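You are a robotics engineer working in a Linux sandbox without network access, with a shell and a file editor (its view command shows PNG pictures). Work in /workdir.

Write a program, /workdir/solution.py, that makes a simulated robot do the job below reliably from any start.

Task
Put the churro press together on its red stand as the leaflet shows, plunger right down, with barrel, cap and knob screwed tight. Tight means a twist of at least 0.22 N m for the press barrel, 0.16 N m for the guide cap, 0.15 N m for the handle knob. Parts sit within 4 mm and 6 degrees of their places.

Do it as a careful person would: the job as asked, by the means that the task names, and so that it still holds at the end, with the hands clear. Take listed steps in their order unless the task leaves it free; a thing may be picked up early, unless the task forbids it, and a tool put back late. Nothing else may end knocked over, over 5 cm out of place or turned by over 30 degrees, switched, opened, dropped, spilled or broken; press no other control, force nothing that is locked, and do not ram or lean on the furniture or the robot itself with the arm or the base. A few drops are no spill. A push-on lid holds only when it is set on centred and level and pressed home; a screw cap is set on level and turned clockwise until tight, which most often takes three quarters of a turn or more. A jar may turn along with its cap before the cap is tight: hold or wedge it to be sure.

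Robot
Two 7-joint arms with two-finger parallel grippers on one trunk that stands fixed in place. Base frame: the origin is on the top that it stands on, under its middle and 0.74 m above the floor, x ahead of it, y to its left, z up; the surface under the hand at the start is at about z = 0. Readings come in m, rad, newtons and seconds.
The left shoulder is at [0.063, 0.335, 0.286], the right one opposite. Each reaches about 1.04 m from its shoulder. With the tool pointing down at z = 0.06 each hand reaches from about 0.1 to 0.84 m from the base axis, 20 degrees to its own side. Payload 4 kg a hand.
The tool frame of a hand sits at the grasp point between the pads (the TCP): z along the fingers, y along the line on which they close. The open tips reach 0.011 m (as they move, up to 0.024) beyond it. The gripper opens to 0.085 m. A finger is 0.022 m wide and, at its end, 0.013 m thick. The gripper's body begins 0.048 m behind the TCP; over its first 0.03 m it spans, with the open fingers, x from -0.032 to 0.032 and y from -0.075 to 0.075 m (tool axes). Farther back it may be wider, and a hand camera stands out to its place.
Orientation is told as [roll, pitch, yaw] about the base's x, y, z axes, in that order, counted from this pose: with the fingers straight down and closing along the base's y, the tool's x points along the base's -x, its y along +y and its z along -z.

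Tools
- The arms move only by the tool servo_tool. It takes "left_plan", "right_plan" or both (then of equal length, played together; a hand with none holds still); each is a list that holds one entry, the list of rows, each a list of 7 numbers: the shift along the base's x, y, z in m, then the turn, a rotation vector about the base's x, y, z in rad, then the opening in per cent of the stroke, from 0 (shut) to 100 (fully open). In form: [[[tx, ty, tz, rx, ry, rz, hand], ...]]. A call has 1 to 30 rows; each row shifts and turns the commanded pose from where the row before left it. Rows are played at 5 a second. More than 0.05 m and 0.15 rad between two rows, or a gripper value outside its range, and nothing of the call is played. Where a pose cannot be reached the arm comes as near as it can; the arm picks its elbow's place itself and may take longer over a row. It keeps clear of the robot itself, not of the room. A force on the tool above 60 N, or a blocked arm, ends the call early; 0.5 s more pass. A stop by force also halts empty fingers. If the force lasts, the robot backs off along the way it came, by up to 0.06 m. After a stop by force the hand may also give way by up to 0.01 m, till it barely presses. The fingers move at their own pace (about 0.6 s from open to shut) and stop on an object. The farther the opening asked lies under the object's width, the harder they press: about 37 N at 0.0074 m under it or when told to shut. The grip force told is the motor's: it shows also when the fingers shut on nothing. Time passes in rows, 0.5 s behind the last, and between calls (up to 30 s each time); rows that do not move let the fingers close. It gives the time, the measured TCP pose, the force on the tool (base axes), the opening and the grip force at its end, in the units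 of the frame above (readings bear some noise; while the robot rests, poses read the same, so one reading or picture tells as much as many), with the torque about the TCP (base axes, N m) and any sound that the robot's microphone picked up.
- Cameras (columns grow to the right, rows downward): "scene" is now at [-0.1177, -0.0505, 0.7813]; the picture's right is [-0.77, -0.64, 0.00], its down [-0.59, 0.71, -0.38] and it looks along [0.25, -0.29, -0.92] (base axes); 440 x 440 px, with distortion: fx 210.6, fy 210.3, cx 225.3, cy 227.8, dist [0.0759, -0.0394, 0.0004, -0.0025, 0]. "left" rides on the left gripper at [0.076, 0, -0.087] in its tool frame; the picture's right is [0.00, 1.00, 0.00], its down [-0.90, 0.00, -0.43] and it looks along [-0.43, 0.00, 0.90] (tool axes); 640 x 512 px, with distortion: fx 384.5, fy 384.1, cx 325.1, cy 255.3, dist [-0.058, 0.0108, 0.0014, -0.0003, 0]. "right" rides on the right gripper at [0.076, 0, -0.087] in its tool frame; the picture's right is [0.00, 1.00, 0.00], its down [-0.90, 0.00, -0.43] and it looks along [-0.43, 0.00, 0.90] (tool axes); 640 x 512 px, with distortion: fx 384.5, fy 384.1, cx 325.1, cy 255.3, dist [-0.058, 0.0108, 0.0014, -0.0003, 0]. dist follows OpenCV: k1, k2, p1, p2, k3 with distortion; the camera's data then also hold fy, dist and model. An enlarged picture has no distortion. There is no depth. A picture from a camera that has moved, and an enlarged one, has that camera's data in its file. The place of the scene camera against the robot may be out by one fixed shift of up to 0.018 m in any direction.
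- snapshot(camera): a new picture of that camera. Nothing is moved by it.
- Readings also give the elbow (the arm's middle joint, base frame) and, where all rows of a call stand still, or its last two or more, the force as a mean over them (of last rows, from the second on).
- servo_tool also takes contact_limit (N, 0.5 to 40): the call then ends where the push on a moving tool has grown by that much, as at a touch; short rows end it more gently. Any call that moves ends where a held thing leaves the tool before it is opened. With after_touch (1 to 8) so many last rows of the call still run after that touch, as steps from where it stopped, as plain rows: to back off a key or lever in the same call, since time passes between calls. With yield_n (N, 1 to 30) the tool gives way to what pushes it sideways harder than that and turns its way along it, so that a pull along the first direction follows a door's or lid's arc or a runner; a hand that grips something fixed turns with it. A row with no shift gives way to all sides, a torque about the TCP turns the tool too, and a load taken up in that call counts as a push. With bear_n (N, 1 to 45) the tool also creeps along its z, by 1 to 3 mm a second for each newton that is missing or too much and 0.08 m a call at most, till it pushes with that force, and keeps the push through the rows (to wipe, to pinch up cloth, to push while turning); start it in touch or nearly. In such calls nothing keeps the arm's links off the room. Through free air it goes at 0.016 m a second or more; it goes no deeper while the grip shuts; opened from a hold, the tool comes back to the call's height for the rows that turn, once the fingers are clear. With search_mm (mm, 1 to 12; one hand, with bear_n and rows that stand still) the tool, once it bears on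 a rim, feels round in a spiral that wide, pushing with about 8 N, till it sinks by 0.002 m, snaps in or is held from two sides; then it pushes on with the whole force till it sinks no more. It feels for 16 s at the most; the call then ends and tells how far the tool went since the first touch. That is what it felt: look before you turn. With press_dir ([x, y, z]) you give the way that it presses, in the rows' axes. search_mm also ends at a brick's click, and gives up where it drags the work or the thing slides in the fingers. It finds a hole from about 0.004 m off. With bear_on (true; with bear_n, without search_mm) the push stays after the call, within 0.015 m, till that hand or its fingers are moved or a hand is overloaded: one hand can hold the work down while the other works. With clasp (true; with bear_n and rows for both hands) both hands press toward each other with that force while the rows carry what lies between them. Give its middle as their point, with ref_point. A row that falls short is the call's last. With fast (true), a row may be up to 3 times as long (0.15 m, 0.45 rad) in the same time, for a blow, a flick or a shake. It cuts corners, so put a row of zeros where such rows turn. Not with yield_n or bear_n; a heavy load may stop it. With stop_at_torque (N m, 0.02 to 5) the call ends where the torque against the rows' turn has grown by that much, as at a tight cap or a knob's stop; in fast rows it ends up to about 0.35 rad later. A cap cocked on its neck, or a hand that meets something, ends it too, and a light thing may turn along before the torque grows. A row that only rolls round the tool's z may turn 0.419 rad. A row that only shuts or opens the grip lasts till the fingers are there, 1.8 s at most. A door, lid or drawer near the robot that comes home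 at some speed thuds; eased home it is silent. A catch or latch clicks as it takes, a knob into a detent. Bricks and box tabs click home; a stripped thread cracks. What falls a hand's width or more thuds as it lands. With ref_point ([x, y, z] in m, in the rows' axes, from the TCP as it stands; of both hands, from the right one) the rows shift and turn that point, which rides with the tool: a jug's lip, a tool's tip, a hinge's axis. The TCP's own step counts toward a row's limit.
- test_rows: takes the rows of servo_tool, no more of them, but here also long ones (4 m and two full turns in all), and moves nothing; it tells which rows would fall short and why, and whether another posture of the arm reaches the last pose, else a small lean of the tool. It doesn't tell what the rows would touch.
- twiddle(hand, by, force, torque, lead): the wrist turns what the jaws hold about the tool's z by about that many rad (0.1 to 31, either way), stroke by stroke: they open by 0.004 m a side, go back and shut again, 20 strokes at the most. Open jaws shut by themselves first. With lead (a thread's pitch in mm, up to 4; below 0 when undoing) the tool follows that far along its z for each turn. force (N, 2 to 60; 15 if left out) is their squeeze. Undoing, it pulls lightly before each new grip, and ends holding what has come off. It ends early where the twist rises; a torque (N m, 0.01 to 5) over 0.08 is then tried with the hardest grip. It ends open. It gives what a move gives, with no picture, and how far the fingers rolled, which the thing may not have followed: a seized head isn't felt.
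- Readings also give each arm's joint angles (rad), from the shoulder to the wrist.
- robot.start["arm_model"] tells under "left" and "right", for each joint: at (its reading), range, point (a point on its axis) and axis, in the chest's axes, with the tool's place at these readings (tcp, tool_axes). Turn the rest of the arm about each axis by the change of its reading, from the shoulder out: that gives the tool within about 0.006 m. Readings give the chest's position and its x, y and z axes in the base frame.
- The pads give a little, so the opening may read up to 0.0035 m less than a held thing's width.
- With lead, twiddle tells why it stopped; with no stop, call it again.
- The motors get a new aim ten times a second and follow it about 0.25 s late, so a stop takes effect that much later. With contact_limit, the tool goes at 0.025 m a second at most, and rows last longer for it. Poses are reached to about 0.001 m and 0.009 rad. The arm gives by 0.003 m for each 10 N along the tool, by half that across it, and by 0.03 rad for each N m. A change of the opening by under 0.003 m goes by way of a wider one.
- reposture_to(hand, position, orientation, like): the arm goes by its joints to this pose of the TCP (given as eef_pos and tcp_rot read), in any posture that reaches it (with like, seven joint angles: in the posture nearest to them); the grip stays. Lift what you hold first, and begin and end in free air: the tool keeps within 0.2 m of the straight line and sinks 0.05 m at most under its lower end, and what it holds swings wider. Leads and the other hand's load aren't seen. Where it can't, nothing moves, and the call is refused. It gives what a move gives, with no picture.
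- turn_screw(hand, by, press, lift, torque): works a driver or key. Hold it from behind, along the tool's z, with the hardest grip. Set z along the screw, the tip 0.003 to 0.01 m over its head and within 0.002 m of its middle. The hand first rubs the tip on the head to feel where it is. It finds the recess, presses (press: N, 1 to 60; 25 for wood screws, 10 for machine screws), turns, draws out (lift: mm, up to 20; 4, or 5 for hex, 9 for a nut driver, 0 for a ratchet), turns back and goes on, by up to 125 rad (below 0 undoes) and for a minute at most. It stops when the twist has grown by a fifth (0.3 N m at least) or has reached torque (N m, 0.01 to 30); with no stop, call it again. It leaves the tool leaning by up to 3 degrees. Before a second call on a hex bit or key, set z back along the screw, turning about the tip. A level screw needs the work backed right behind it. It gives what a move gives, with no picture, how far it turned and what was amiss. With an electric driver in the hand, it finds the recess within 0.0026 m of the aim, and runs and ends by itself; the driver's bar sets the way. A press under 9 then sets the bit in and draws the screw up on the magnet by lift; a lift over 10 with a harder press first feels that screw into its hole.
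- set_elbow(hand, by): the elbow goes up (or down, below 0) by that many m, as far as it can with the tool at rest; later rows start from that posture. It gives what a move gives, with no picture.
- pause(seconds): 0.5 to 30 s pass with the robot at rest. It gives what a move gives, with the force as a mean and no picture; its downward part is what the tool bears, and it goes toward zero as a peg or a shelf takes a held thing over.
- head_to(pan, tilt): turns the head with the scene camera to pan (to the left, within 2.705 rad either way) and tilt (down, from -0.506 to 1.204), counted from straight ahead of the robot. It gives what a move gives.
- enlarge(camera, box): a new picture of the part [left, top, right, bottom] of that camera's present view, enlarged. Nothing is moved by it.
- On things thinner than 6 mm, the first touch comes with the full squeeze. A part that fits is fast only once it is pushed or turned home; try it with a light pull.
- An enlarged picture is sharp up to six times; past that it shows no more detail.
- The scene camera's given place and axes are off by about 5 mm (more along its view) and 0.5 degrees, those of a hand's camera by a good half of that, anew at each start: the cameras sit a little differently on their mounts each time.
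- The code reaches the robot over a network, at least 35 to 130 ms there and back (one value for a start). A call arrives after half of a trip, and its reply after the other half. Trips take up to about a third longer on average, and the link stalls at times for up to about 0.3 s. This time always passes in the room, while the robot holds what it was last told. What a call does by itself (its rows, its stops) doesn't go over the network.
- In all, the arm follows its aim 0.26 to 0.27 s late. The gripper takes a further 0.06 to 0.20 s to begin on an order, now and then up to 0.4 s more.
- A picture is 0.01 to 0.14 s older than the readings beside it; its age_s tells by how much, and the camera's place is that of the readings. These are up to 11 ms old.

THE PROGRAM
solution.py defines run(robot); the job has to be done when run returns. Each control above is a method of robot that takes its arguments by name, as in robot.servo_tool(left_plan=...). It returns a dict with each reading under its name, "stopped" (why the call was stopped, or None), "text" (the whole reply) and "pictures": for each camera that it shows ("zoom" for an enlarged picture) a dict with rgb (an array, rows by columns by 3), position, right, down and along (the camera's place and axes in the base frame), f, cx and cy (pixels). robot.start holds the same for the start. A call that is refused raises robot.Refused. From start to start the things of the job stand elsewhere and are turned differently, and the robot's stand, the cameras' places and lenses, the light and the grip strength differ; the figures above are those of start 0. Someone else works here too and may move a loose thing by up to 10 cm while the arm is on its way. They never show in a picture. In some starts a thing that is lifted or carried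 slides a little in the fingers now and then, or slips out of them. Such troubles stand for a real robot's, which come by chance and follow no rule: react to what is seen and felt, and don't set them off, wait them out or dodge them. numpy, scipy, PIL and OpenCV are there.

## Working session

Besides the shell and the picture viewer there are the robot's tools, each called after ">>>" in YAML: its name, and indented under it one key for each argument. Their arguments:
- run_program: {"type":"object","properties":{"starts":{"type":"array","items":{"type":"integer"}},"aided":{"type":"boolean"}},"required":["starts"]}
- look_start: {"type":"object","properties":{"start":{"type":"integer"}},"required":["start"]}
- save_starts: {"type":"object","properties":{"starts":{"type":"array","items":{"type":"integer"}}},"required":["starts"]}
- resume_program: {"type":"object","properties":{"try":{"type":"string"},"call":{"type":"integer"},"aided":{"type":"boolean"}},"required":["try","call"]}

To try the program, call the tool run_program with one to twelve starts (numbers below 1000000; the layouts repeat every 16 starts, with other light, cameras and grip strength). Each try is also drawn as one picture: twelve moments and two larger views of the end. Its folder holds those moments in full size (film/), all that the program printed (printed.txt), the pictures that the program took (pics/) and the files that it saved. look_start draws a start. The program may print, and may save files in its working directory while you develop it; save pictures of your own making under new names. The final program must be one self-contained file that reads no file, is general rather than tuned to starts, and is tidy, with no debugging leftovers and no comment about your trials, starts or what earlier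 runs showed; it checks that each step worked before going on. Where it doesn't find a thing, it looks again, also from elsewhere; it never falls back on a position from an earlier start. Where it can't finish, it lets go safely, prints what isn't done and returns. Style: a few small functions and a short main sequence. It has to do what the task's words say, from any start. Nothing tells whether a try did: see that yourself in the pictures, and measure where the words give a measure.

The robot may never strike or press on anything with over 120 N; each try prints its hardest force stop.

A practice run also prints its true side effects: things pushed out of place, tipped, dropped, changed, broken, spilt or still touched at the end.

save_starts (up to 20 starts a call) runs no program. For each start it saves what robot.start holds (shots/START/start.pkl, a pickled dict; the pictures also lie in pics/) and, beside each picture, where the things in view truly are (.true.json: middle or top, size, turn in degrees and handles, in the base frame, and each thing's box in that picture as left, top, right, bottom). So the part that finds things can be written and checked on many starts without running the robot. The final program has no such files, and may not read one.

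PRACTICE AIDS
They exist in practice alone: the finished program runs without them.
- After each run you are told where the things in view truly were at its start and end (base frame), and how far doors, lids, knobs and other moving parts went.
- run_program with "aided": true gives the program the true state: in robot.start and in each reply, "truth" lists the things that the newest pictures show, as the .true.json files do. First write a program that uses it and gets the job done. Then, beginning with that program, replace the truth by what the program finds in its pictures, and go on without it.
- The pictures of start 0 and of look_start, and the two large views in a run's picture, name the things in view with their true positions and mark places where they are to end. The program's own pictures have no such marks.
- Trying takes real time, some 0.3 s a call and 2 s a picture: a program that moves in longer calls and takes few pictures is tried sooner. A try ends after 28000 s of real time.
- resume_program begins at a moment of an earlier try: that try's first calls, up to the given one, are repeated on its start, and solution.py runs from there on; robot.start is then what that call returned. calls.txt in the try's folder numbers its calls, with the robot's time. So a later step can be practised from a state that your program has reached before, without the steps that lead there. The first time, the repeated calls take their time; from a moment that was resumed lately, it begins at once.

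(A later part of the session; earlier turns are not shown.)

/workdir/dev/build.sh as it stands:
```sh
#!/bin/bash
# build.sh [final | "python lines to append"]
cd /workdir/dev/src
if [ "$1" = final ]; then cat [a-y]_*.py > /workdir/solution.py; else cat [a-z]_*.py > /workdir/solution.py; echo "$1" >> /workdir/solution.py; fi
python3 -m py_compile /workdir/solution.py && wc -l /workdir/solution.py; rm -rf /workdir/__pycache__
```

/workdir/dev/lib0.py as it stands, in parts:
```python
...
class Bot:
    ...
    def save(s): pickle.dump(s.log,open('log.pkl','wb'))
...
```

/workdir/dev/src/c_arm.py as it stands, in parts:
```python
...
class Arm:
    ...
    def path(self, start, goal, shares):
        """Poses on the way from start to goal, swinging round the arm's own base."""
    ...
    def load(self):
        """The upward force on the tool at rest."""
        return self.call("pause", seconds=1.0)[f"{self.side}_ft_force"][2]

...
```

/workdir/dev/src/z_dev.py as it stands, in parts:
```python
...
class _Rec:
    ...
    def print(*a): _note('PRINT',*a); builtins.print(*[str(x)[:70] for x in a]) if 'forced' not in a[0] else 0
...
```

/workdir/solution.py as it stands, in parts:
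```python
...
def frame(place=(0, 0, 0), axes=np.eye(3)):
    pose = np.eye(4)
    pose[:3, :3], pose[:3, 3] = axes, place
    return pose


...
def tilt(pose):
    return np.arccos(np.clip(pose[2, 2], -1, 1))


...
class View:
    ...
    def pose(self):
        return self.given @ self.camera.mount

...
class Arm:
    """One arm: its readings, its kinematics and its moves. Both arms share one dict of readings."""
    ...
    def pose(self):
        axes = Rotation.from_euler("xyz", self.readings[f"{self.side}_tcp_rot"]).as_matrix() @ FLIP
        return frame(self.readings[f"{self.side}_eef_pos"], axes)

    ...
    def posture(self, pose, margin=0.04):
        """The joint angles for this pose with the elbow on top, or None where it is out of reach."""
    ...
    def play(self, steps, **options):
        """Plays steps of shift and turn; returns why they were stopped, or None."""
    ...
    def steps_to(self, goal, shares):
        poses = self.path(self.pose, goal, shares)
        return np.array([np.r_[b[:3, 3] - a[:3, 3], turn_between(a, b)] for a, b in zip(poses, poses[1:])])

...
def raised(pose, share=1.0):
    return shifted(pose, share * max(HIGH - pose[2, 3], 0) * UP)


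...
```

View /tmp/m.png

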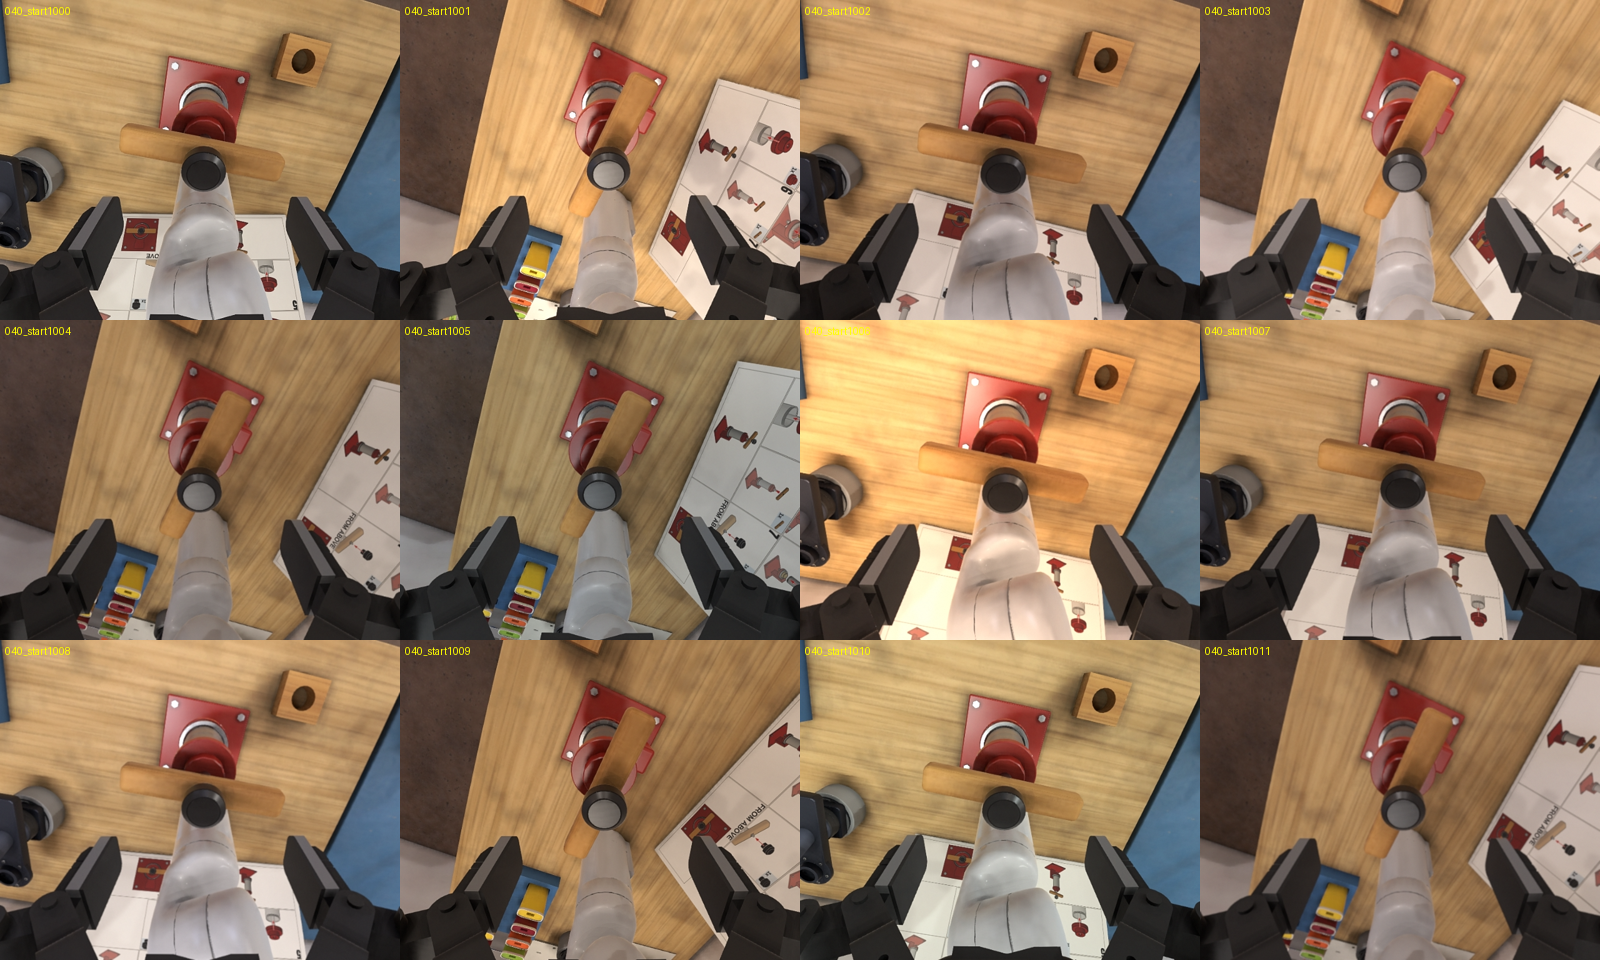

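>>> run_program:
  starts: [1012,1013,1014,1015,20016,20017,20020,20021,20022,20023,20025,20028]

```text
start 1012: the program ran to its end; ended at 1106 s after 489 calls; force stops 0; side effects: none; picture: runs/041_start1012/film.png
truly, at the start (base frame, m): star nozzle middle [0.139, -0.703, 0.025], turned -50.0 degrees; plunger middle [0.024, -0.439, 0.083], turned -18.0 degrees; cross handle middle [0.285, -0.548, 0.01], turned -91.0 degrees; press barrel middle [0.036, -0.735, 0.058], turned 175.0 degrees; guide cap middle [0.234, -0.375, 0.015], turned 93.0 degrees; hibiscus mould middle [0.238, -0.027, 0.053], turned 90.0 degrees; pineapple mould middle [0.238, -0.079, 0.053], turned 90.0 degrees; mamey mould middle [0.238, -0.131, 0.053], turned 90.0 degrees; nozzle rest middle [0.248, -0.69, 0.017], turned 90.0 degrees; lime mould middle [0.238, -0.183, 0.053], turned 90.0 degrees; lime mould middle [0.158, -0.027, 0.053], turned 90.0 degrees; mould holder middle [0.198, -0.105, 0.016], turned 90.0 degrees; mamey mould middle [0.158, -0.079, 0.053], turned 90.0 degrees
truly, at the end (base frame, m): cross handle middle [0.158, -0.55, 0.253], turned -91.0 degrees; press barrel middle [0.158, -0.55, 0.147], turned 11.0 degrees; guide cap middle [0.158, -0.55, 0.212], turned -137.0 degrees; handle knob middle [0.158, -0.55, 0.277], turned -88.0 degrees; lime mould middle [0.238, -0.183, 0.053], turned 90.0 degrees; mamey mould middle [0.238, -0.131, 0.053], turned 90.0 degrees; pineapple mould middle [0.158, -0.183, 0.053], turned 90.0 degrees; hibiscus mould middle [0.158, -0.131, 0.053], turned 90.0 degrees; pineapple mould middle [0.238, -0.079, 0.053], turned 90.0 degrees; nozzle rest middle [0.248, -0.69, 0.017], turned 90.0 degrees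; mamey mould middle [0.158, -0.079, 0.053], turned 90.0 degrees; mould holder middle [0.198, -0.105, 0.016], turned 90.0 degrees; hibiscus mould middle [0.238, -0.027, 0.053], turned 90.0 degrees; lime mould middle [0.158, -0.027, 0.053], turned 90.0 degrees; leaflet middle [-0.182, -0.487, 0.133], turned 100.0 degrees
plunger: a move was stopped: stopped in row 1 (right hand): the held thing left the tool; the commanded pose is now the measured one
plunger: the fingers are 6 mm apart, so the plunger is not held properly

start 1013: the program ran to its end; ended at 903 s after 399 calls; force stops 0; side effects: none; picture: runs/041_start1013/film.png
truly, at the start (base frame, m): star nozzle middle [0.223, -0.779, 0.025], turned 51.0 degrees; plunger middle [-0.015, -0.563, 0.083], turned -66.0 degrees; cross handle middle [0.266, -0.446, 0.01], turned -108.0 degrees; press barrel middle [-0.001, -0.719, 0.058], turned -93.0 degrees; guide cap middle [0.274, -0.298, 0.015], turned -58.0 degrees; handle knob middle [0.137, -0.434, 0.015], turned 54.0 degrees; nozzle rest middle [0.248, -0.69, 0.017], turned 90.0 degrees; leaflet middle [-0.206, -0.601, 0.133], turned 93.0 degrees; hibiscus mould middle [0.238, -0.027, 0.053], turned 90.0 degrees; pineapple mould middle [0.238, -0.079, 0.053], turned 90.0 degrees; mamey mould middle [0.238, -0.131, 0.053], turned 90.0 degrees; lime mould middle [0.238, -0.183, 0.053], turned 90.0 degrees; lime mould middle [0.158, -0.027, 0.053], turned 90.0 degrees; mamey mould middle [0.158, -0.079, 0.053], turned 90.0 degrees
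truly, at the end (base frame, m): cross handle middle [0.157, -0.55, 0.253], turned 89.0 degrees; press barrel middle [0.158, -0.55, 0.148], turned 110.0 degrees; guide cap middle [0.158, -0.55, 0.212], turned 53.0 degrees; handle knob middle [0.157, -0.55, 0.277], turned 158.0 degrees; lime mould middle [0.238, -0.183, 0.053], turned 90.0 degrees; mamey mould middle [0.238, -0.131, 0.053], turned 90.0 degrees; pineapple mould middle [0.158, -0.183, 0.053], turned 90.0 degrees; hibiscus mould middle [0.158, -0.131, 0.053], turned 90.0 degrees; pineapple mould middle [0.238, -0.079, 0.053], turned 90.0 degrees; nozzle rest middle [0.248, -0.69, 0.017], turned 90.0 degrees; mamey mould middle [0.158, -0.079, 0.053], turned 90.0 degrees; mould holder middle [0.198, -0.105, 0.016], turned 90.0 degrees; hibiscus mould middle [0.238, -0.027, 0.053], turned 90.0 degrees; lime mould middle [0.158, -0.027, 0.053], turned 90.0 degrees; leaflet middle [-0.206, -0.601, 0.133], turned 93.0 degrees

start 1014: the program ran to its end; ended at 1139 s after 572 calls; force stops 0; side effects: none; picture: runs/041_start1014/film.png
truly, at the start (base frame, m): star nozzle middle [0.281, -0.48, 0.026], turned -32.0 degrees; plunger middle [0.078, -0.151, 0.083], turned 73.0 degrees; cross handle middle [0.354, -0.405, 0.01], turned -85.0 degrees; guide cap middle [0.321, -0.199, 0.015], turned 157.0 degrees; handle knob middle [0.223, -0.16, 0.015], turned 178.0 degrees; hopper middle [0.293, -0.74, 0.048], turned 90.0 degrees; lime mould middle [0.288, 0.067, 0.053], turned 90.0 degrees; mamey mould middle [0.288, 0.119, 0.053], turned 90.0 degrees; pineapple mould middle [0.208, 0.067, 0.053], turned 90.0 degrees; nozzle rest middle [0.279, -0.427, 0.017], turned 107.0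 degrees; hibiscus mould middle [0.208, 0.119, 0.053], turned 90.0 degrees; pineapple mould middle [0.288, 0.171, 0.053], turned 90.0 degrees; mamey mould middle [0.208, 0.171, 0.053], turned 90.0 degrees; mould holder middle [0.248, 0.145, 0.016], turned 90.0 degrees; hibiscus mould middle [0.288, 0.223, 0.053], turned 90.0 degrees; lime mould middle [0.208, 0.223, 0.053], turned 90.0 degrees
truly, at the end (base frame, m): plunger middle [0.207, -0.3, 0.189], turned -98.0 degrees; cross handle middle [0.207, -0.3, 0.253], turned -92.0 degrees; press barrel middle [0.208, -0.3, 0.148], turned 58.0 degrees; guide cap middle [0.208, -0.3, 0.212], turned -34.0 degrees; handle knob middle [0.207, -0.3, 0.277], turned -74.0 degrees; lime mould middle [0.288, 0.067, 0.053], turned 90.0 degrees; mamey mould middle [0.288, 0.119, 0.053], turned 90.0 degrees; pineapple mould middle [0.208, 0.067, 0.053], turned 90.0 degrees; hibiscus mould middle [0.208, 0.119, 0.053], turned 90.0 degrees; pineapple mould middle [0.288, 0.171, 0.053], turned 90.0 degrees; nozzle rest middle [0.279, -0.427, 0.017], turned 107.0 degrees; mamey mould middle [0.208, 0.171, 0.053], turned 90.0 degrees; mould holder middle [0.248, 0.145, 0.016], turned 90.0 degrees; hibiscus mould middle [0.288, 0.223, 0.053], turned 90.0 degrees; lime mould middle [0.208, 0.223, 0.053], turned 90.0 degrees; leaflet middle [-0.162, -0.37, 0.133], turned 89.0 degrees
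barrel: a move was stopped: stopped in row 6 (right hand): the held thing left the tool; the commanded pose is now the measured one
barrel: a move was stopped: stopped in row 3 (right hand): the held thing left the tool; the commanded pose is now the measured one
handle: the fingers are 0 mm apart, so the handle is not held properly

start 1015: the program ran to its end; ended at 1026 s after 484 calls; force stops 0; side effects: none; picture: runs/041_start1015/film.png
truly, at the start (base frame, m): star nozzle middle [0.179, -0.159, 0.025], turned 98.0 degrees; plunger middle [0.064, -0.225, 0.083], turned -61.0 degrees; cross handle middle [0.313, -0.236, 0.01], turned 79.0 degrees; press barrel middle [0.181, -0.391, 0.058], turned 90.0 degrees; guide cap middle [0.3, -0.107, 0.015], turned 140.0 degrees; handle knob middle [0.091, -0.149, 0.015], turned -157.0 degrees; nozzle rest middle [0.298, -0.39, 0.017], turned 90.0 degrees; hopper middle [0.293, -0.69, 0.048], turned 90.0 degrees; lime mould middle [0.288, 0.117, 0.053], turned 90.0 degrees; mamey mould middle [0.288, 0.169, 0.053], turned 90.0 degrees; pineapple mould middle [0.208, 0.117, 0.053], turned 90.0 degrees
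truly, at the end (base frame, m): plunger middle [0.208, -0.25, 0.189], turned 83.0 degrees; cross handle middle [0.208, -0.25, 0.253], turned -91.0 degrees; press barrel middle [0.208, -0.25, 0.148], turned -45.0 degrees; guide cap middle [0.208, -0.25, 0.212], turned 131.0 degrees; handle knob middle [0.208, -0.25, 0.277], turned -66.0 degrees; lime mould middle [0.288, 0.117, 0.053], turned 90.0 degrees; mamey mould middle [0.288, 0.169, 0.053], turned 90.0 degrees; pineapple mould middle [0.208, 0.117, 0.053], turned 90.0 degrees; hibiscus mould middle [0.208, 0.169, 0.053], turned 90.0 degrees; pineapple mould middle [0.288, 0.221, 0.053], turned 90.0 degrees; mamey mould middle [0.208, 0.221, 0.053], turned 90.0 degrees; nozzle rest middle [0.298, -0.39, 0.017], turned 90.0 degrees; mould holder middle [0.248, 0.195, 0.016], turned 90.0 degrees; hibiscus mould middle [0.288, 0.273, 0.053], turned 90.0 degrees; lime mould middle [0.208, 0.273, 0.053], turned 90.0 degrees; leaflet middle [-0.131, -0.322, 0.133], turned 94.0 degrees
cap: a move was stopped: stopped in row 13 (right hand): the held thing left the tool; the commanded pose is now the measured one

start 20016: the program ran to its end; ended at 923 s after 402 calls; force stops 0; side effects: none; picture: runs/041_start20016/film.png
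truly, at the start (base frame, m): star nozzle middle [0.187, -0.552, 0.025], turned -80.0 degrees; plunger middle [0.173, -0.093, 0.083], turned -79.0 degrees; cross handle middle [0.322, -0.342, 0.01], turned 139.0 degrees; guide cap middle [0.303, -0.164, 0.015], turned 110.0 degrees; handle knob middle [0.209, -0.016, 0.015], turned -11.0 degrees; nozzle rest middle [0.298, -0.44, 0.017], turned 90.0 degrees; lime mould middle [0.288, 0.067, 0.053], turned 90.0 degrees; mamey mould middle [0.288, 0.119, 0.053], turned 90.0 degrees; pineapple mould middle [0.288, 0.171, 0.053], turned 90.0 degrees; hopper middle [0.293, -0.74, 0.048], turned 90.0 degrees; pineapple mould middle [0.208, 0.067, 0.053], turned 90.0 degrees; hibiscus mould middle [0.288, 0.223, 0.053], turned 90.0 degrees; hibiscus mould middle [0.208, 0.119, 0.053], turned 90.0 degrees; mould holder middle [0.248, 0.145, 0.016], turned 90.0 degrees
truly, at the end (base frame, m): plunger middle [0.207, -0.3, 0.189], turned 82.0 degrees; cross handle middle [0.207, -0.3, 0.253], turned 88.0 degrees; press barrel middle [0.208, -0.3, 0.147], turned -33.0 degrees; guide cap middle [0.208, -0.3, 0.212], turned -89.0 degrees; handle knob middle [0.207, -0.3, 0.277], turned -126.0 degrees; lime mould middle [0.288, 0.067, 0.053], turned 90.0 degrees; mamey mould middle [0.288, 0.119, 0.053], turned 90.0 degrees; pineapple mould middle [0.208, 0.067, 0.053], turned 90.0 degrees; hibiscus mould middle [0.208, 0.119, 0.053], turned 90.0 degrees; pineapple mould middle [0.288, 0.171, 0.053], turned 90.0 degrees; nozzle rest middle [0.298, -0.44, 0.017], turned 90.0 degrees; mamey mould middle [0.208, 0.171, 0.053], turned 90.0 degrees; mould holder middle [0.248, 0.145, 0.016], turned 90.0 degrees; hibiscus mould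 middle [0.288, 0.223, 0.053], turned 90.0 degrees; lime mould middle [0.208, 0.223, 0.053], turned 90.0 degrees; leaflet middle [-0.153, -0.354, 0.133], turned 95.0 degrees

start 20017: the program ran to its end; ended at 873 s after 381 calls; force stops 0; side effects: none; picture: runs/041_start20017/film.png
truly, at the start (base frame, m): star nozzle middle [0.046, -0.711, 0.025], turned -167.0 degrees; plunger middle [0.01, -0.474, 0.083], turned -127.0 degrees; cross handle middle [0.202, -0.346, 0.01], turned 149.0 degrees; press barrel middle [0.15, -0.719, 0.058], turned -167.0 degrees; guide cap middle [0.316, -0.351, 0.015], turned 2.0 degrees; handle knob middle [0.285, -0.539, 0.015], turned 19.0 degrees; nozzle rest middle [0.248, -0.69, 0.017], turned 90.0 degrees; pineapple mould middle [0.238, -0.079, 0.053], turned 90.0 degrees; hibiscus mould middle [0.238, -0.027, 0.053], turned 90.0 degrees; mamey mould middle [0.238, -0.131, 0.053], turned 90.0 degrees; lime mould middle [0.238, -0.183, 0.053], turned 90.0 degrees; mould holder middle [0.198, -0.105, 0.016], turned 90.0 degrees; mamey mould middle [0.158, -0.079, 0.053], turned 90.0 degrees; lime mould middle [0.158, -0.027, 0.053], turned 90.0 degrees
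truly, at the end (base frame, m): cross handle middle [0.158, -0.55, 0.253], turned 90.0 degrees; press barrel middle [0.158, -0.55, 0.148], turned 13.0 degrees; guide cap middle [0.158, -0.55, 0.212], turned 123.0 degrees; handle knob middle [0.158, -0.55, 0.277], turned 144.0 degrees; lime mould middle [0.238, -0.183, 0.053], turned 90.0 degrees; mamey mould middle [0.238, -0.131, 0.053], turned 90.0 degrees; pineapple mould middle [0.158, -0.183, 0.053], turned 90.0 degrees; hibiscus mould middle [0.158, -0.131, 0.053], turned 90.0 degrees; pineapple mould middle [0.238, -0.079, 0.053], turned 90.0 degrees; nozzle rest middle [0.248, -0.69, 0.017], turned 90.0 degrees; mamey mould middle [0.158, -0.079, 0.053], turned 90.0 degrees; mould holder middle [0.198, -0.105, 0.016], turned 90.0 degrees; hibiscus mould middle [0.238, -0.027, 0.053], turned 90.0 degrees; lime mould middle [0.158, -0.027, 0.053], turned 90.0 degrees; leaflet middle [-0.175, -0.557, 0.133], turned 79.0 degrees

start 20020: the program ran to its end; ended at 908 s after 430 calls; force stops 0; side effects: none; picture: runs/041_start20020/film.png
truly, at the start (base frame, m): star nozzle middle [0.139, -0.703, 0.025], turned -50.0 degrees; plunger middle [0.024, -0.439, 0.083], turned -18.0 degrees; cross handle middle [0.284, -0.548, 0.01], turned -91.0 degrees; press barrel middle [0.036, -0.735, 0.058], turned 175.0 degrees; guide cap middle [0.234, -0.376, 0.015], turned 93.0 degrees; pineapple mould middle [0.238, -0.079, 0.053], turned 90.0 degrees; hibiscus mould middle [0.238, -0.027, 0.053], turned 90.0 degrees; lime mould middle [0.238, -0.183, 0.053], turned 90.0 degrees; mamey mould middle [0.238, -0.131, 0.053], turned 90.0 degrees; nozzle rest middle [0.248, -0.69, 0.017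], turned 90.0 degrees; pineapple mould middle [0.158, -0.183, 0.053], turned 90.0 degrees; mamey mould middle [0.158, -0.079, 0.053], turned 90.0 degrees; lime mould middle [0.158, -0.027, 0.053], turned 90.0 degrees
truly, at the end (base frame, m): cross handle middle [0.157, -0.55, 0.253], turned -92.0 degrees; press barrel middle [0.158, -0.55, 0.148], turned 13.0 degrees; guide cap middle [0.158, -0.55, 0.212], turned -136.0 degrees; handle knob middle [0.157, -0.55, 0.277], turned -108.0 degrees; lime mould middle [0.238, -0.183, 0.053], turned 90.0 degrees; mamey mould middle [0.238, -0.131, 0.053], turned 90.0 degrees; pineapple mould middle [0.158, -0.183, 0.053], turned 90.0 degrees; hibiscus mould middle [0.158, -0.131, 0.053], turned 90.0 degrees; pineapple mould middle [0.238, -0.079, 0.053], turned 90.0 degrees; nozzle rest middle [0.248, -0.69, 0.017], turned 90.0 degrees; mamey mould middle [0.158, -0.079, 0.053], turned 90.0 degrees; mould holder middle [0.198, -0.105, 0.016], turned 90.0 degrees; hibiscus mould middle [0.238, -0.027, 0.053], turned 90.0 degrees; lime mould middle [0.158, -0.027, 0.053], turned 90.0 degrees; leaflet middle [-0.182, -0.487, 0.133], turned 100.0 degrees

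start 20021: the program ran to its end; ended at 910 s after 403 calls; force stops 0; side effects: none; picture: runs/041_start20021/film.png
truly, at the start (base frame, m): star nozzle middle [0.223, -0.779, 0.025], turned 51.0 degrees; plunger middle [-0.015, -0.563, 0.083], turned -66.0 degrees; cross handle middle [0.266, -0.446, 0.01], turned -108.0 degrees; press barrel middle [-0.001, -0.719, 0.058], turned -93.0 degrees; guide cap middle [0.274, -0.298, 0.015], turned -58.0 degrees; handle knob middle [0.137, -0.434, 0.015], turned 54.0 degrees; nozzle rest middle [0.248, -0.69, 0.017], turned 90.0 degrees; hopper middle [0.243, -0.99, 0.048], turned 90.0 degrees; pineapple mould middle [0.238, -0.079, 0.053], turned 90.0 degrees; mamey mould middle [0.238, -0.131, 0.053], turned 90.0 degrees; hibiscus mould middle [0.238, -0.027, 0.053], turned 90.0 degrees; leaflet middle [-0.206, -0.601, 0.133], turned 93.0 degrees; lime mould middle [0.238, -0.183, 0.053], turned 90.0 degrees; mould holder middle [0.198, -0.105, 0.016], turned 90.0 degrees; mamey mould middle [0.158, -0.079, 0.053], turned 90.0 degrees; hibiscus mould middle [0.158, -0.131, 0.053], turned 90.0 degrees
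truly, at the end (base frame, m): cross handle middle [0.157, -0.55, 0.253], turned 89.0 degrees; press barrel middle [0.158, -0.55, 0.148], turned 110.0 degrees; guide cap middle [0.158, -0.55, 0.212], turned 48.0 degrees; handle knob middle [0.157, -0.55, 0.277], turned 160.0 degrees; lime mould middle [0.238, -0.183, 0.053], turned 90.0 degrees; mamey mould middle [0.238, -0.131, 0.053], turned 90.0 degrees; pineapple mould middle [0.158, -0.183, 0.053], turned 90.0 degrees; hibiscus mould middle [0.158, -0.131, 0.053], turned 90.0 degrees; pineapple mould middle [0.238, -0.079, 0.053], turned 90.0 degrees; nozzle rest middle [0.248, -0.69, 0.017], turned 90.0 degrees; mamey mould middle [0.158, -0.079, 0.053], turned 90.0 degrees; mould holder middle [0.198, -0.105, 0.016], turned 90.0 degrees; hibiscus mould middle [0.238, -0.027, 0.053], turned 90.0 degrees; lime mould middle [0.158, -0.027, 0.053], turned 90.0 degrees; leaflet middle [-0.206, -0.601, 0.133], turned 93.0 degrees

start 20022: the program ran to its end; ended at 892 s after 401 calls; force stops 0; side effects: none; picture: runs/041_start20022/film.png
truly, at the start (base frame, m): star nozzle middle [0.281, -0.48, 0.026], turned -32.0 degrees; plunger middle [0.078, -0.151, 0.083], turned 73.0 degrees; cross handle middle [0.354, -0.405, 0.01], turned -85.0 degrees; press barrel middle [0.176, -0.425, 0.058], turned -162.0 degrees; guide cap middle [0.321, -0.199, 0.015], turned 157.0 degrees; handle knob middle [0.223, -0.16, 0.015], turned 178.0 degrees; lime mould middle [0.288, 0.067, 0.053], turned 90.0 degrees; nozzle rest middle [0.279, -0.427, 0.017], turned 107.0 degrees; mamey mould middle [0.288, 0.119, 0.053], turned 90.0 degrees; pineapple mould middle [0.208, 0.067, 0.053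], turned 90.0 degrees; hopper middle [0.293, -0.74, 0.048], turned 90.0 degrees; hibiscus mould middle [0.208, 0.119, 0.053], turned 90.0 degrees; pineapple mould middle [0.288, 0.171, 0.053], turned 90.0 degrees; mamey mould middle [0.208, 0.171, 0.053], turned 90.0 degrees; mould holder middle [0.248, 0.145, 0.016], turned 90.0 degrees; hibiscus mould middle [0.288, 0.223, 0.053], turned 90.0 degrees
truly, at the end (base frame, m): plunger middle [0.207, -0.3, 0.189], turned -98.0 degrees; cross handle middle [0.207, -0.3, 0.253], turned -91.0 degrees; press barrel middle [0.208, -0.3, 0.147], turned 56.0 degrees; guide cap middle [0.208, -0.3, 0.212], turned -32.0 degrees; handle knob middle [0.207, -0.3, 0.277], turned -75.0 degrees; lime mould middle [0.288, 0.067, 0.053], turned 90.0 degrees; mamey mould middle [0.288, 0.119, 0.053], turned 90.0 degrees; pineapple mould middle [0.208, 0.067, 0.053], turned 90.0 degrees; hibiscus mould middle [0.208, 0.119, 0.053], turned 90.0 degrees; pineapple mould middle [0.288, 0.171, 0.053], turned 90.0 degrees; nozzle rest middle [0.279, -0.427, 0.017], turned 107.0 degrees; mamey mould middle [0.208, 0.171, 0.053], turned 90.0 degrees; mould holder middle [0.248, 0.145, 0.016], turned 90.0 degrees; hibiscus mould middle [0.288, 0.223, 0.053], turned 90.0 degrees; lime mould middle [0.208, 0.223, 0.053], turned 90.0 degrees; leaflet middle [-0.162, -0.37, 0.133], turned 89.0 degrees

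start 20023: the program ran to its end; ended at 1362 s after 630 calls; force stops 0; side effects: none; picture: runs/041_start20023/film.png
truly, at the start (base frame, m): star nozzle middle [0.179, -0.159, 0.025], turned 98.0 degrees; plunger middle [0.064, -0.225, 0.083], turned -61.0 degrees; cross handle middle [0.313, -0.235, 0.01], turned 79.0 degrees; press barrel middle [0.182, -0.391, 0.058], turned 90.0 degrees; guide cap middle [0.3, -0.107, 0.015], turned 140.0 degrees; handle knob middle [0.091, -0.149, 0.015], turned -157.0 degrees; hopper middle [0.293, -0.69, 0.048], turned 90.0 degrees; lime mould middle [0.288, 0.117, 0.053], turned 90.0 degrees; mamey mould middle [0.288, 0.169, 0.053], turned 90.0 degrees; pineapple mould middle [0.208, 0.117, 0.053], turned 90.0 degrees; pineapple mould middle [0.288, 0.221, 0.053], turned 90.0 degrees; nozzle rest middle [0.298, -0.39, 0.017], turned 90.0 degrees; hibiscus mould middle [0.208, 0.169, 0.053], turned 90.0 degrees; hibiscus mould middle [0.288, 0.273, 0.053], turned 90.0 degrees; mould holder middle [0.248, 0.195, 0.016], turned 90.0 degrees
truly, at the end (base frame, m): plunger middle [0.208, -0.25, 0.189], turned 82.0 degrees; cross handle middle [0.208, -0.25, 0.253], turned -92.0 degrees; press barrel middle [0.208, -0.25, 0.147], turned -46.0 degrees; guide cap middle [0.208, -0.25, 0.212], turned -50.0 degrees; handle knob middle [0.208, -0.25, 0.277], turned -56.0 degrees; lime mould middle [0.288, 0.117, 0.053], turned 90.0 degrees; mamey mould middle [0.288, 0.169, 0.053], turned 90.0 degrees; pineapple mould middle [0.208, 0.117, 0.053], turned 90.0 degrees; hibiscus mould middle [0.208, 0.169, 0.053], turned 90.0 degrees; pineapple mould middle [0.288, 0.221, 0.053], turned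 90.0 degrees; nozzle rest middle [0.298, -0.39, 0.017], turned 90.0 degrees; mamey mould middle [0.208, 0.221, 0.053], turned 90.0 degrees; mould holder middle [0.248, 0.195, 0.016], turned 90.0 degrees; hibiscus mould middle [0.288, 0.273, 0.053], turned 90.0 degrees; lime mould middle [0.208, 0.273, 0.053], turned 90.0 degrees; leaflet middle [-0.131, -0.322, 0.133], turned 94.0 degrees
nozzle: a move was stopped: stopped in row 6 (right hand): the held thing left the tool; the commanded pose is now the measured one
nozzle: a move was stopped: stopped in row 2 (right hand): the held thing left the tool; the commanded pose is now the measured one

start 20025: the program ran to its end; ended at 870 s after 400 calls; force stops 0; side effects: none; picture: runs/041_start20025/film.png
truly, at the start (base frame, m): star nozzle middle [0.098, -0.636, 0.025], turned 85.0 degrees; plunger middle [0.167, -0.326, 0.083], turned -69.0 degrees; cross handle middle [0.288, -0.61, 0.01], turned 13.0 degrees; press barrel middle [0.12, -0.734, 0.058], turned 157.0 degrees; guide cap middle [0.283, -0.448, 0.015], turned -38.0 degrees; handle knob middle [0.124, -0.396, 0.015], turned -101.0 degrees; hibiscus mould middle [0.238, -0.027, 0.053], turned 90.0 degrees; pineapple mould middle [0.238, -0.079, 0.053], turned 90.0 degrees; nozzle rest middle [0.248, -0.69, 0.017], turned 90.0 degrees; mamey mould middle [0.238, -0.131, 0.053], turned 90.0 degrees; leaflet middle [-0.143, -0.468, 0.133], turned 102.0 degrees; lime mould middle [0.238, -0.183, 0.053], turned 90.0 degrees; mould holder middle [0.198, -0.105, 0.016], turned 90.0 degrees
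truly, at the end (base frame, m): cross handle middle [0.157, -0.55, 0.253], turned -91.0 degrees; press barrel middle [0.158, -0.55, 0.148], turned -19.0 degrees; guide cap middle [0.158, -0.55, 0.212], turned 104.0 degrees; handle knob middle [0.157, -0.55, 0.277], turned 21.0 degrees; lime mould middle [0.238, -0.183, 0.053], turned 90.0 degrees; mamey mould middle [0.238, -0.131, 0.053], turned 90.0 degrees; pineapple mould middle [0.158, -0.183, 0.053], turned 90.0 degrees; hibiscus mould middle [0.158, -0.131, 0.053], turned 90.0 degrees; pineapple mould middle [0.238, -0.079, 0.053], turned 90.0 degrees; mamey mould middle [0.158, -0.079, 0.053], turned 90.0 degrees; nozzle rest middle [0.248, -0.69, 0.017], turned 90.0 degrees; mould holder middle [0.198, -0.105, 0.016], turned 90.0 degrees; hibiscus mould middle [0.238, -0.027, 0.053], turned 90.0 degrees; lime mould middle [0.158, -0.027, 0.053], turned 90.0 degrees; leaflet middle [-0.143, -0.468, 0.133], turned 102.0 degrees

start 20028: the program ran to its end; ended at 813 s after 386 calls; force stops 0; side effects: none; picture: runs/041_start20028/film.png
truly, at the start (base frame, m): star nozzle middle [0.149, -0.723, 0.025], turned 166.0 degrees; plunger middle [0.008, -0.508, 0.083], turned 168.0 degrees; cross handle middle [0.331, -0.574, 0.01], turned -103.0 degrees; press barrel middle [0.026, -0.653, 0.058], turned -148.0 degrees; guide cap middle [0.266, -0.357, 0.015], turned 43.0 degrees; nozzle rest middle [0.248, -0.69, 0.017], turned 90.0 degrees; hibiscus mould middle [0.238, -0.027, 0.053], turned 90.0 degrees; pineapple mould middle [0.238, -0.079, 0.053], turned 90.0 degrees; mamey mould middle [0.238, -0.131, 0.053], turned 90.0 degrees; lime mould middle [0.238, -0.183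, 0.053], turned 90.0 degrees; lime mould middle [0.158, -0.027, 0.053], turned 90.0 degrees
truly, at the end (base frame, m): star nozzle middle [-0.011, -0.773, 0.021], turned -90.0 degrees; plunger middle [0.008, -0.508, 0.083], turned 168.0 degrees; cross handle middle [0.331, -0.574, 0.01], turned -103.0 degrees; press barrel middle [0.026, -0.653, 0.058], turned -148.0 degrees; guide cap middle [0.266, -0.357, 0.015], turned 43.0 degrees; nozzle rest middle [0.248, -0.69, 0.017], turned 90.0 degrees
nozzle: a move was stopped: stopped in row 13 (right hand): the held thing left the tool; the commanded pose is now the measured one
nozzle: a move was stopped: stopped in row 12 (right hand): the held thing left the tool; the commanded pose is now the measured one
nozzle: a move was stopped: stopped in row 6 (right hand): the held thing left the tool; the commanded pose is now the measured one
nozzle: the right hand does not reach [ 0.163 -0.789  0.4  ]
nozzle: the fingers are 0 mm apart, so the nozzle is not held properly
nozzle: a move was stopped: stopped in row 3 (right hand): the held thing left the tool; the commanded pose is now the measured one
not done: nozzle, barrel, plunger, cap, handle, knob (the right hand does not reach [ 0.158 -0.55   0.185])
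```

View /workdir/runs/041_start20028/film.png

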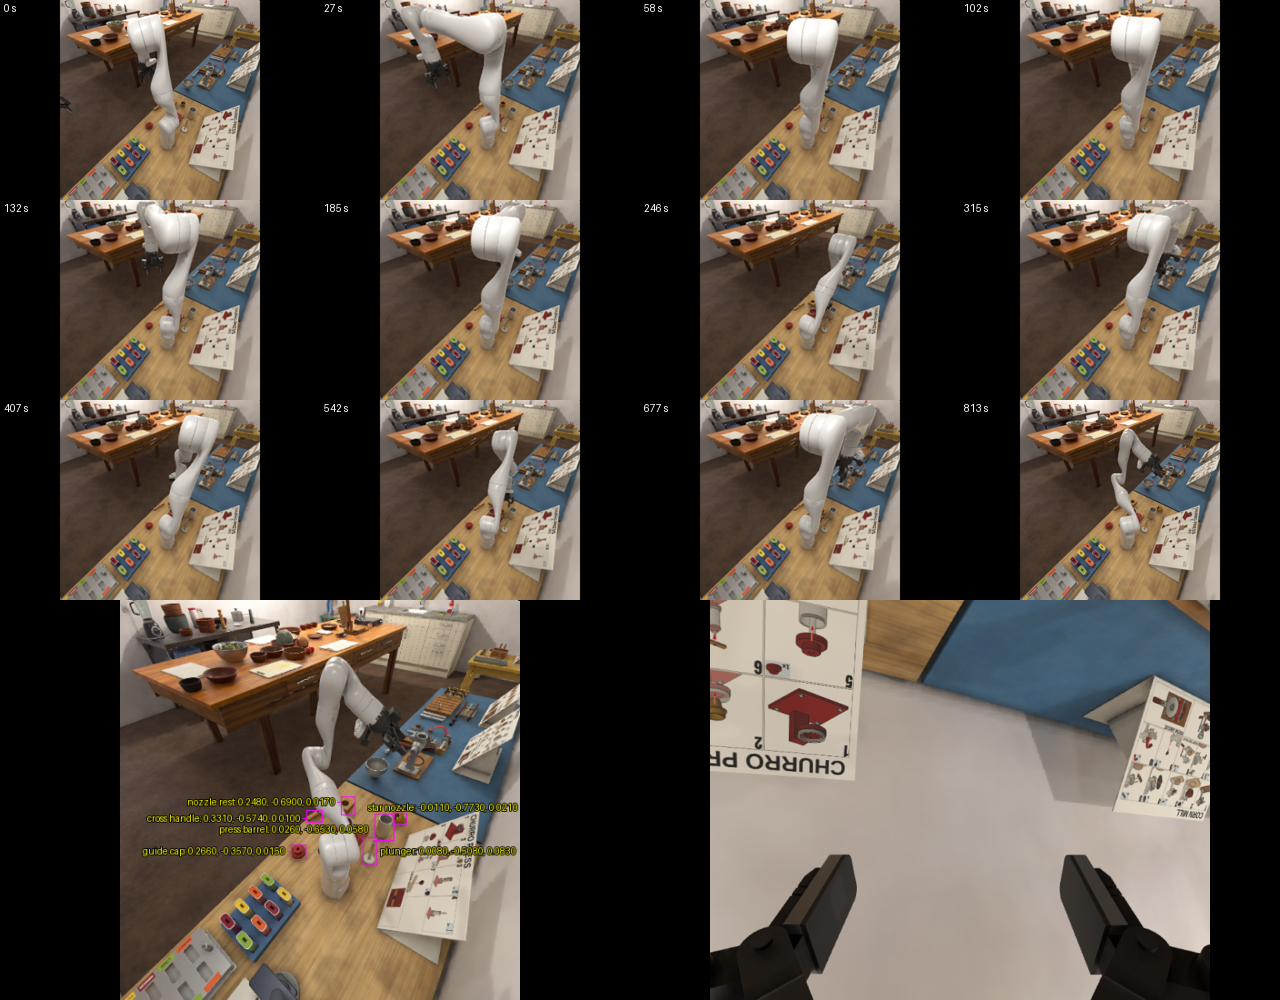

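```bash
cd /workdir; ls runs/041_start20028; grep -v -E "servo_tool|snapshot" runs/041_start20028/calls.txt | tr '\n' ';'; dev/build.sh
```

```text
calls.txt
film
film.png
pics
printed.txt
solution.py
1 7.7 s reposture_to;2 15.6 s reposture_to;32 78.3 s reposture_to;49 100.5 s pause;62 124.5 s reposture_to;91 191.3 s reposture_to;105 231.6 s reposture_to;114 259.1 s reposture_to;144 322.0 s reposture_to;157 341.5 s pause;170 368.1 s reposture_to;200 431.2 s reposture_to;208 444.8 s pause;222 476.0 s reposture_to;252 539.5 s reposture_to;265 564.8 s pause;267 573.3 s reposture_to;285 618.2 s reposture_to;315 683.1 s reposture_to;326 697.9 s pause;331 710.2 s reposture_to;361 773.2 s reposture_to;376 802.7 s pause;382 810.6 s pause;1624 /workdir/solution.py
```

>>> run_program:
  starts: [20028]

```text
start 20028: the program ran to its end; ended at 899 s after 420 calls; force stops 0; side effects: none; picture: runs/042_start20028/film.png
truly, at the start (base frame, m): star nozzle middle [0.149, -0.723, 0.025], turned 166.0 degrees; plunger middle [0.008, -0.508, 0.083], turned 168.0 degrees; cross handle middle [0.331, -0.574, 0.01], turned -103.0 degrees; press barrel middle [0.026, -0.653, 0.058], turned -148.0 degrees; guide cap middle [0.266, -0.357, 0.015], turned 43.0 degrees; nozzle rest middle [0.248, -0.69, 0.017], turned 90.0 degrees; hibiscus mould middle [0.238, -0.027, 0.053], turned 90.0 degrees; pineapple mould middle [0.238, -0.079, 0.053], turned 90.0 degrees; mamey mould middle [0.238, -0.131, 0.053], turned 90.0 degrees; lime mould middle [0.238, -0.183, 0.053], turned 90.0 degrees; lime mould middle [0.158, -0.027, 0.053], turned 90.0 degrees
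truly, at the end (base frame, m): cross handle middle [0.158, -0.55, 0.253], turned -92.0 degrees; press barrel middle [0.158, -0.55, 0.147], turned 47.0 degrees; guide cap middle [0.158, -0.55, 0.212], turned 165.0 degrees; handle knob middle [0.158, -0.55, 0.277], turned -89.0 degrees; lime mould middle [0.238, -0.183, 0.053], turned 90.0 degrees; mamey mould middle [0.238, -0.131, 0.053], turned 90.0 degrees; pineapple mould middle [0.158, -0.183, 0.053], turned 90.0 degrees; hibiscus mould middle [0.158, -0.131, 0.053], turned 90.0 degrees; pineapple mould middle [0.238, -0.079, 0.053], turned 90.0 degrees; nozzle rest middle [0.248, -0.69, 0.017], turned 90.0 degrees; mamey mould middle [0.158, -0.079, 0.053], turned 90.0 degrees; mould holder middle [0.198, -0.105, 0.016], turned 90.0 degrees; hibiscus mould middle [0.238, -0.027, 0.053], turned 90.0 degrees; lime mould middle [0.158, -0.027, 0.053], turned 90.0 degrees; leaflet middle [-0.2, -0.527, 0.133], turned 98.0 degrees
```

```bash
cd /workdir; cat > /tmp/seq.py <<'E'
import sys,glob,os,json,numpy as np
from PIL import Image, ImageDraw
fs=sorted(glob.glob(f'/workdir/runs/{sys.argv[1]}/pics/*right.png')); keep=[]
for f in fs:
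    j=json.load(open(f[:-4]+'.json')); p=j['position']
    if p[2]<0.42 and int(os.path.basename(f)[:3])>int(sys.argv[2]): keep.append((f,j))
print(len(fs),len(keep))
M=Image.new('RGB',(1600,213*((len(keep)+5)//6)))
for i,(f,j) in enumerate(keep):
    im=Image.open(f).convert('RGB').resize((266,213)); ImageDraw.Draw(im).text((5,5),os.path.basename(f)[:3]+' '+str(np.round(j['position'],2)),fill=(0,255,255)); M.paste(im,(266*(i%6),213*(i//6)))
M.save('/tmp/m.png')
E
python3 /tmp/seq.py 041_start20028 34; sed -n '252,268p;361,386p' runs/041_start20028/calls.txt | tr '\n' ';'
```

```text
85 39
252 539.5 s reposture_to;253 542.4 s servo_tool;254 543.2 s servo_tool;255 543.4 s snapshot;256 544.3 s servo_tool;257 547.6 s servo_tool;258 548.4 s servo_tool;259 550.0 s servo_tool;260 551.9 s servo_tool;261 556.6 s servo_tool;262 561.1 s servo_tool;263 562.1 s servo_tool;264 563.1 s servo_tool;265 564.8 s pause;266 565.6 s servo_tool;267 573.3 s reposture_to;268 577.9 s servo_tool;361 773.2 s reposture_to;362 776.1 s servo_tool;363 776.9 s servo_tool;364 777.0 s snapshot;365 778.0 s servo_tool;366 781.2 s servo_tool;367 782.1 s servo_tool;368 782.9 s servo_tool;369 783.8 s servo_tool;370 784.6 s servo_tool;371 786.2 s servo_tool;372 788.1 s servo_tool;373 792.7 s servo_tool;374 799.9 s servo_tool;375 801.1 s servo_tool;376 802.7 s pause;377 804.5 s servo_tool;378 805.4 s servo_tool;379 806.8 s servo_tool;380 807.9 s servo_tool;381 808.9 s servo_tool;382 810.6 s pause;383 811.8 s servo_tool;384 812.9 s servo_tool;
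```

View /tmp/m.png

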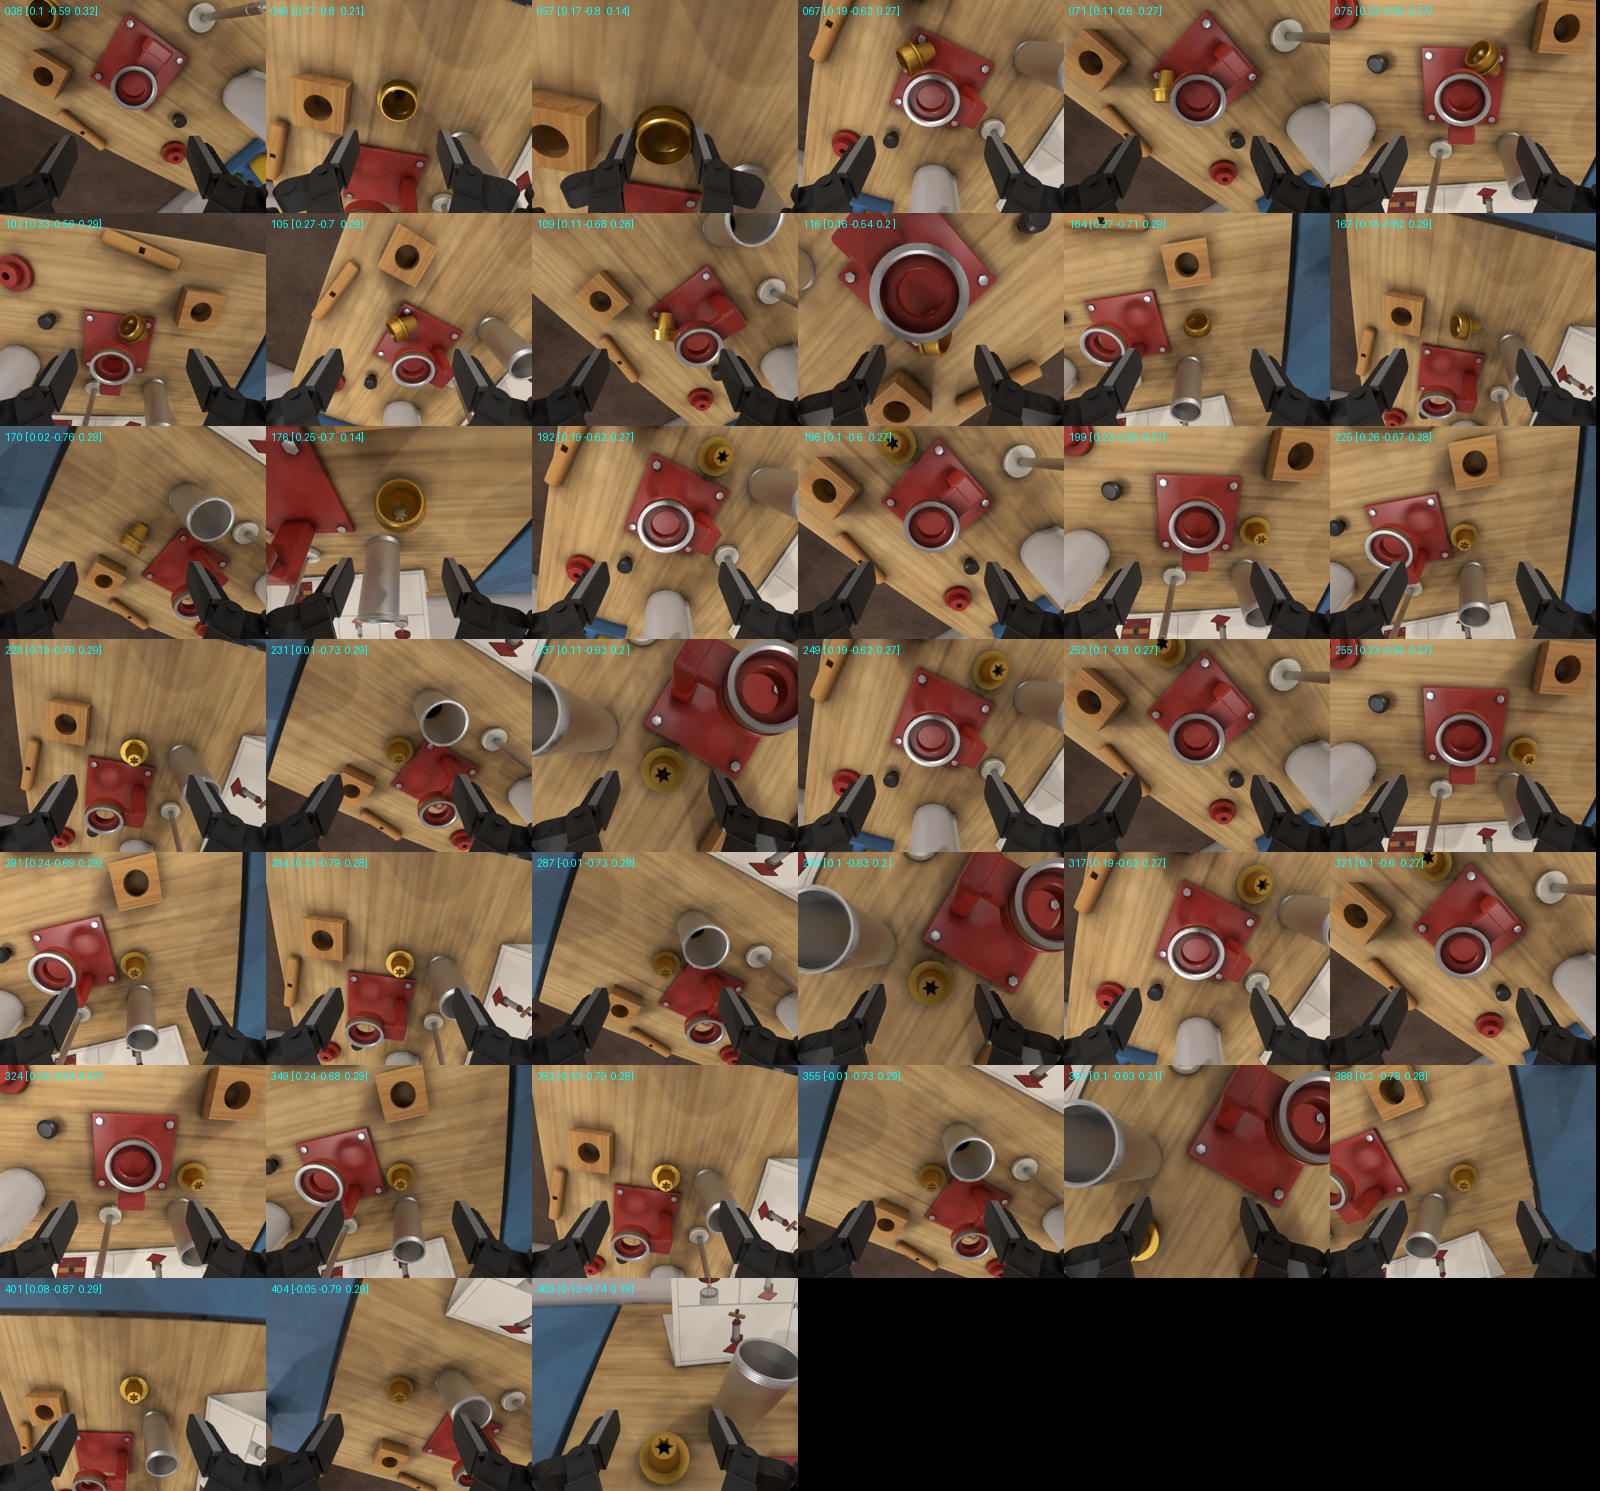

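```bash
cd /workdir; dev/build.sh final; cat >> solution.py <<'E'

import pickle as _pk
def run(robot):
    np.set_printoptions(suppress=True,precision=2,linewidth=200)
    st=_pk.load(open('/workdir/dev/resume_033_start184.pkl','rb'))['start']
    rd={**st,**{k:v for k,v in robot.start.items() if v is not None}}
    h=Arm(robot,'right',rd); h.opening=0
    print(h.limits)
    def show(t=''):
        print(h.pose[:3,3].round(3),'slant',round(180-np.degrees(tilt(h.pose))),np.array(rd['right_joint angles']),h.posture(h.pose,0),rd['right_width'],[l[:150] for l in t.split('\n') if 'reach' in l or 'stopped in' in l])
    show()
    g=raised(h.pose)
    for s in np.linspace(0.125,1,8):
        goal=frame(np.r_[g[:2,3],h.pose[2,3]+0.04],g[:3,:3])
        h.play(h.steps_to(goal,np.linspace(0,1,4))); show(rd['text'])
E
```

```text
1489 /workdir/solution.py
```

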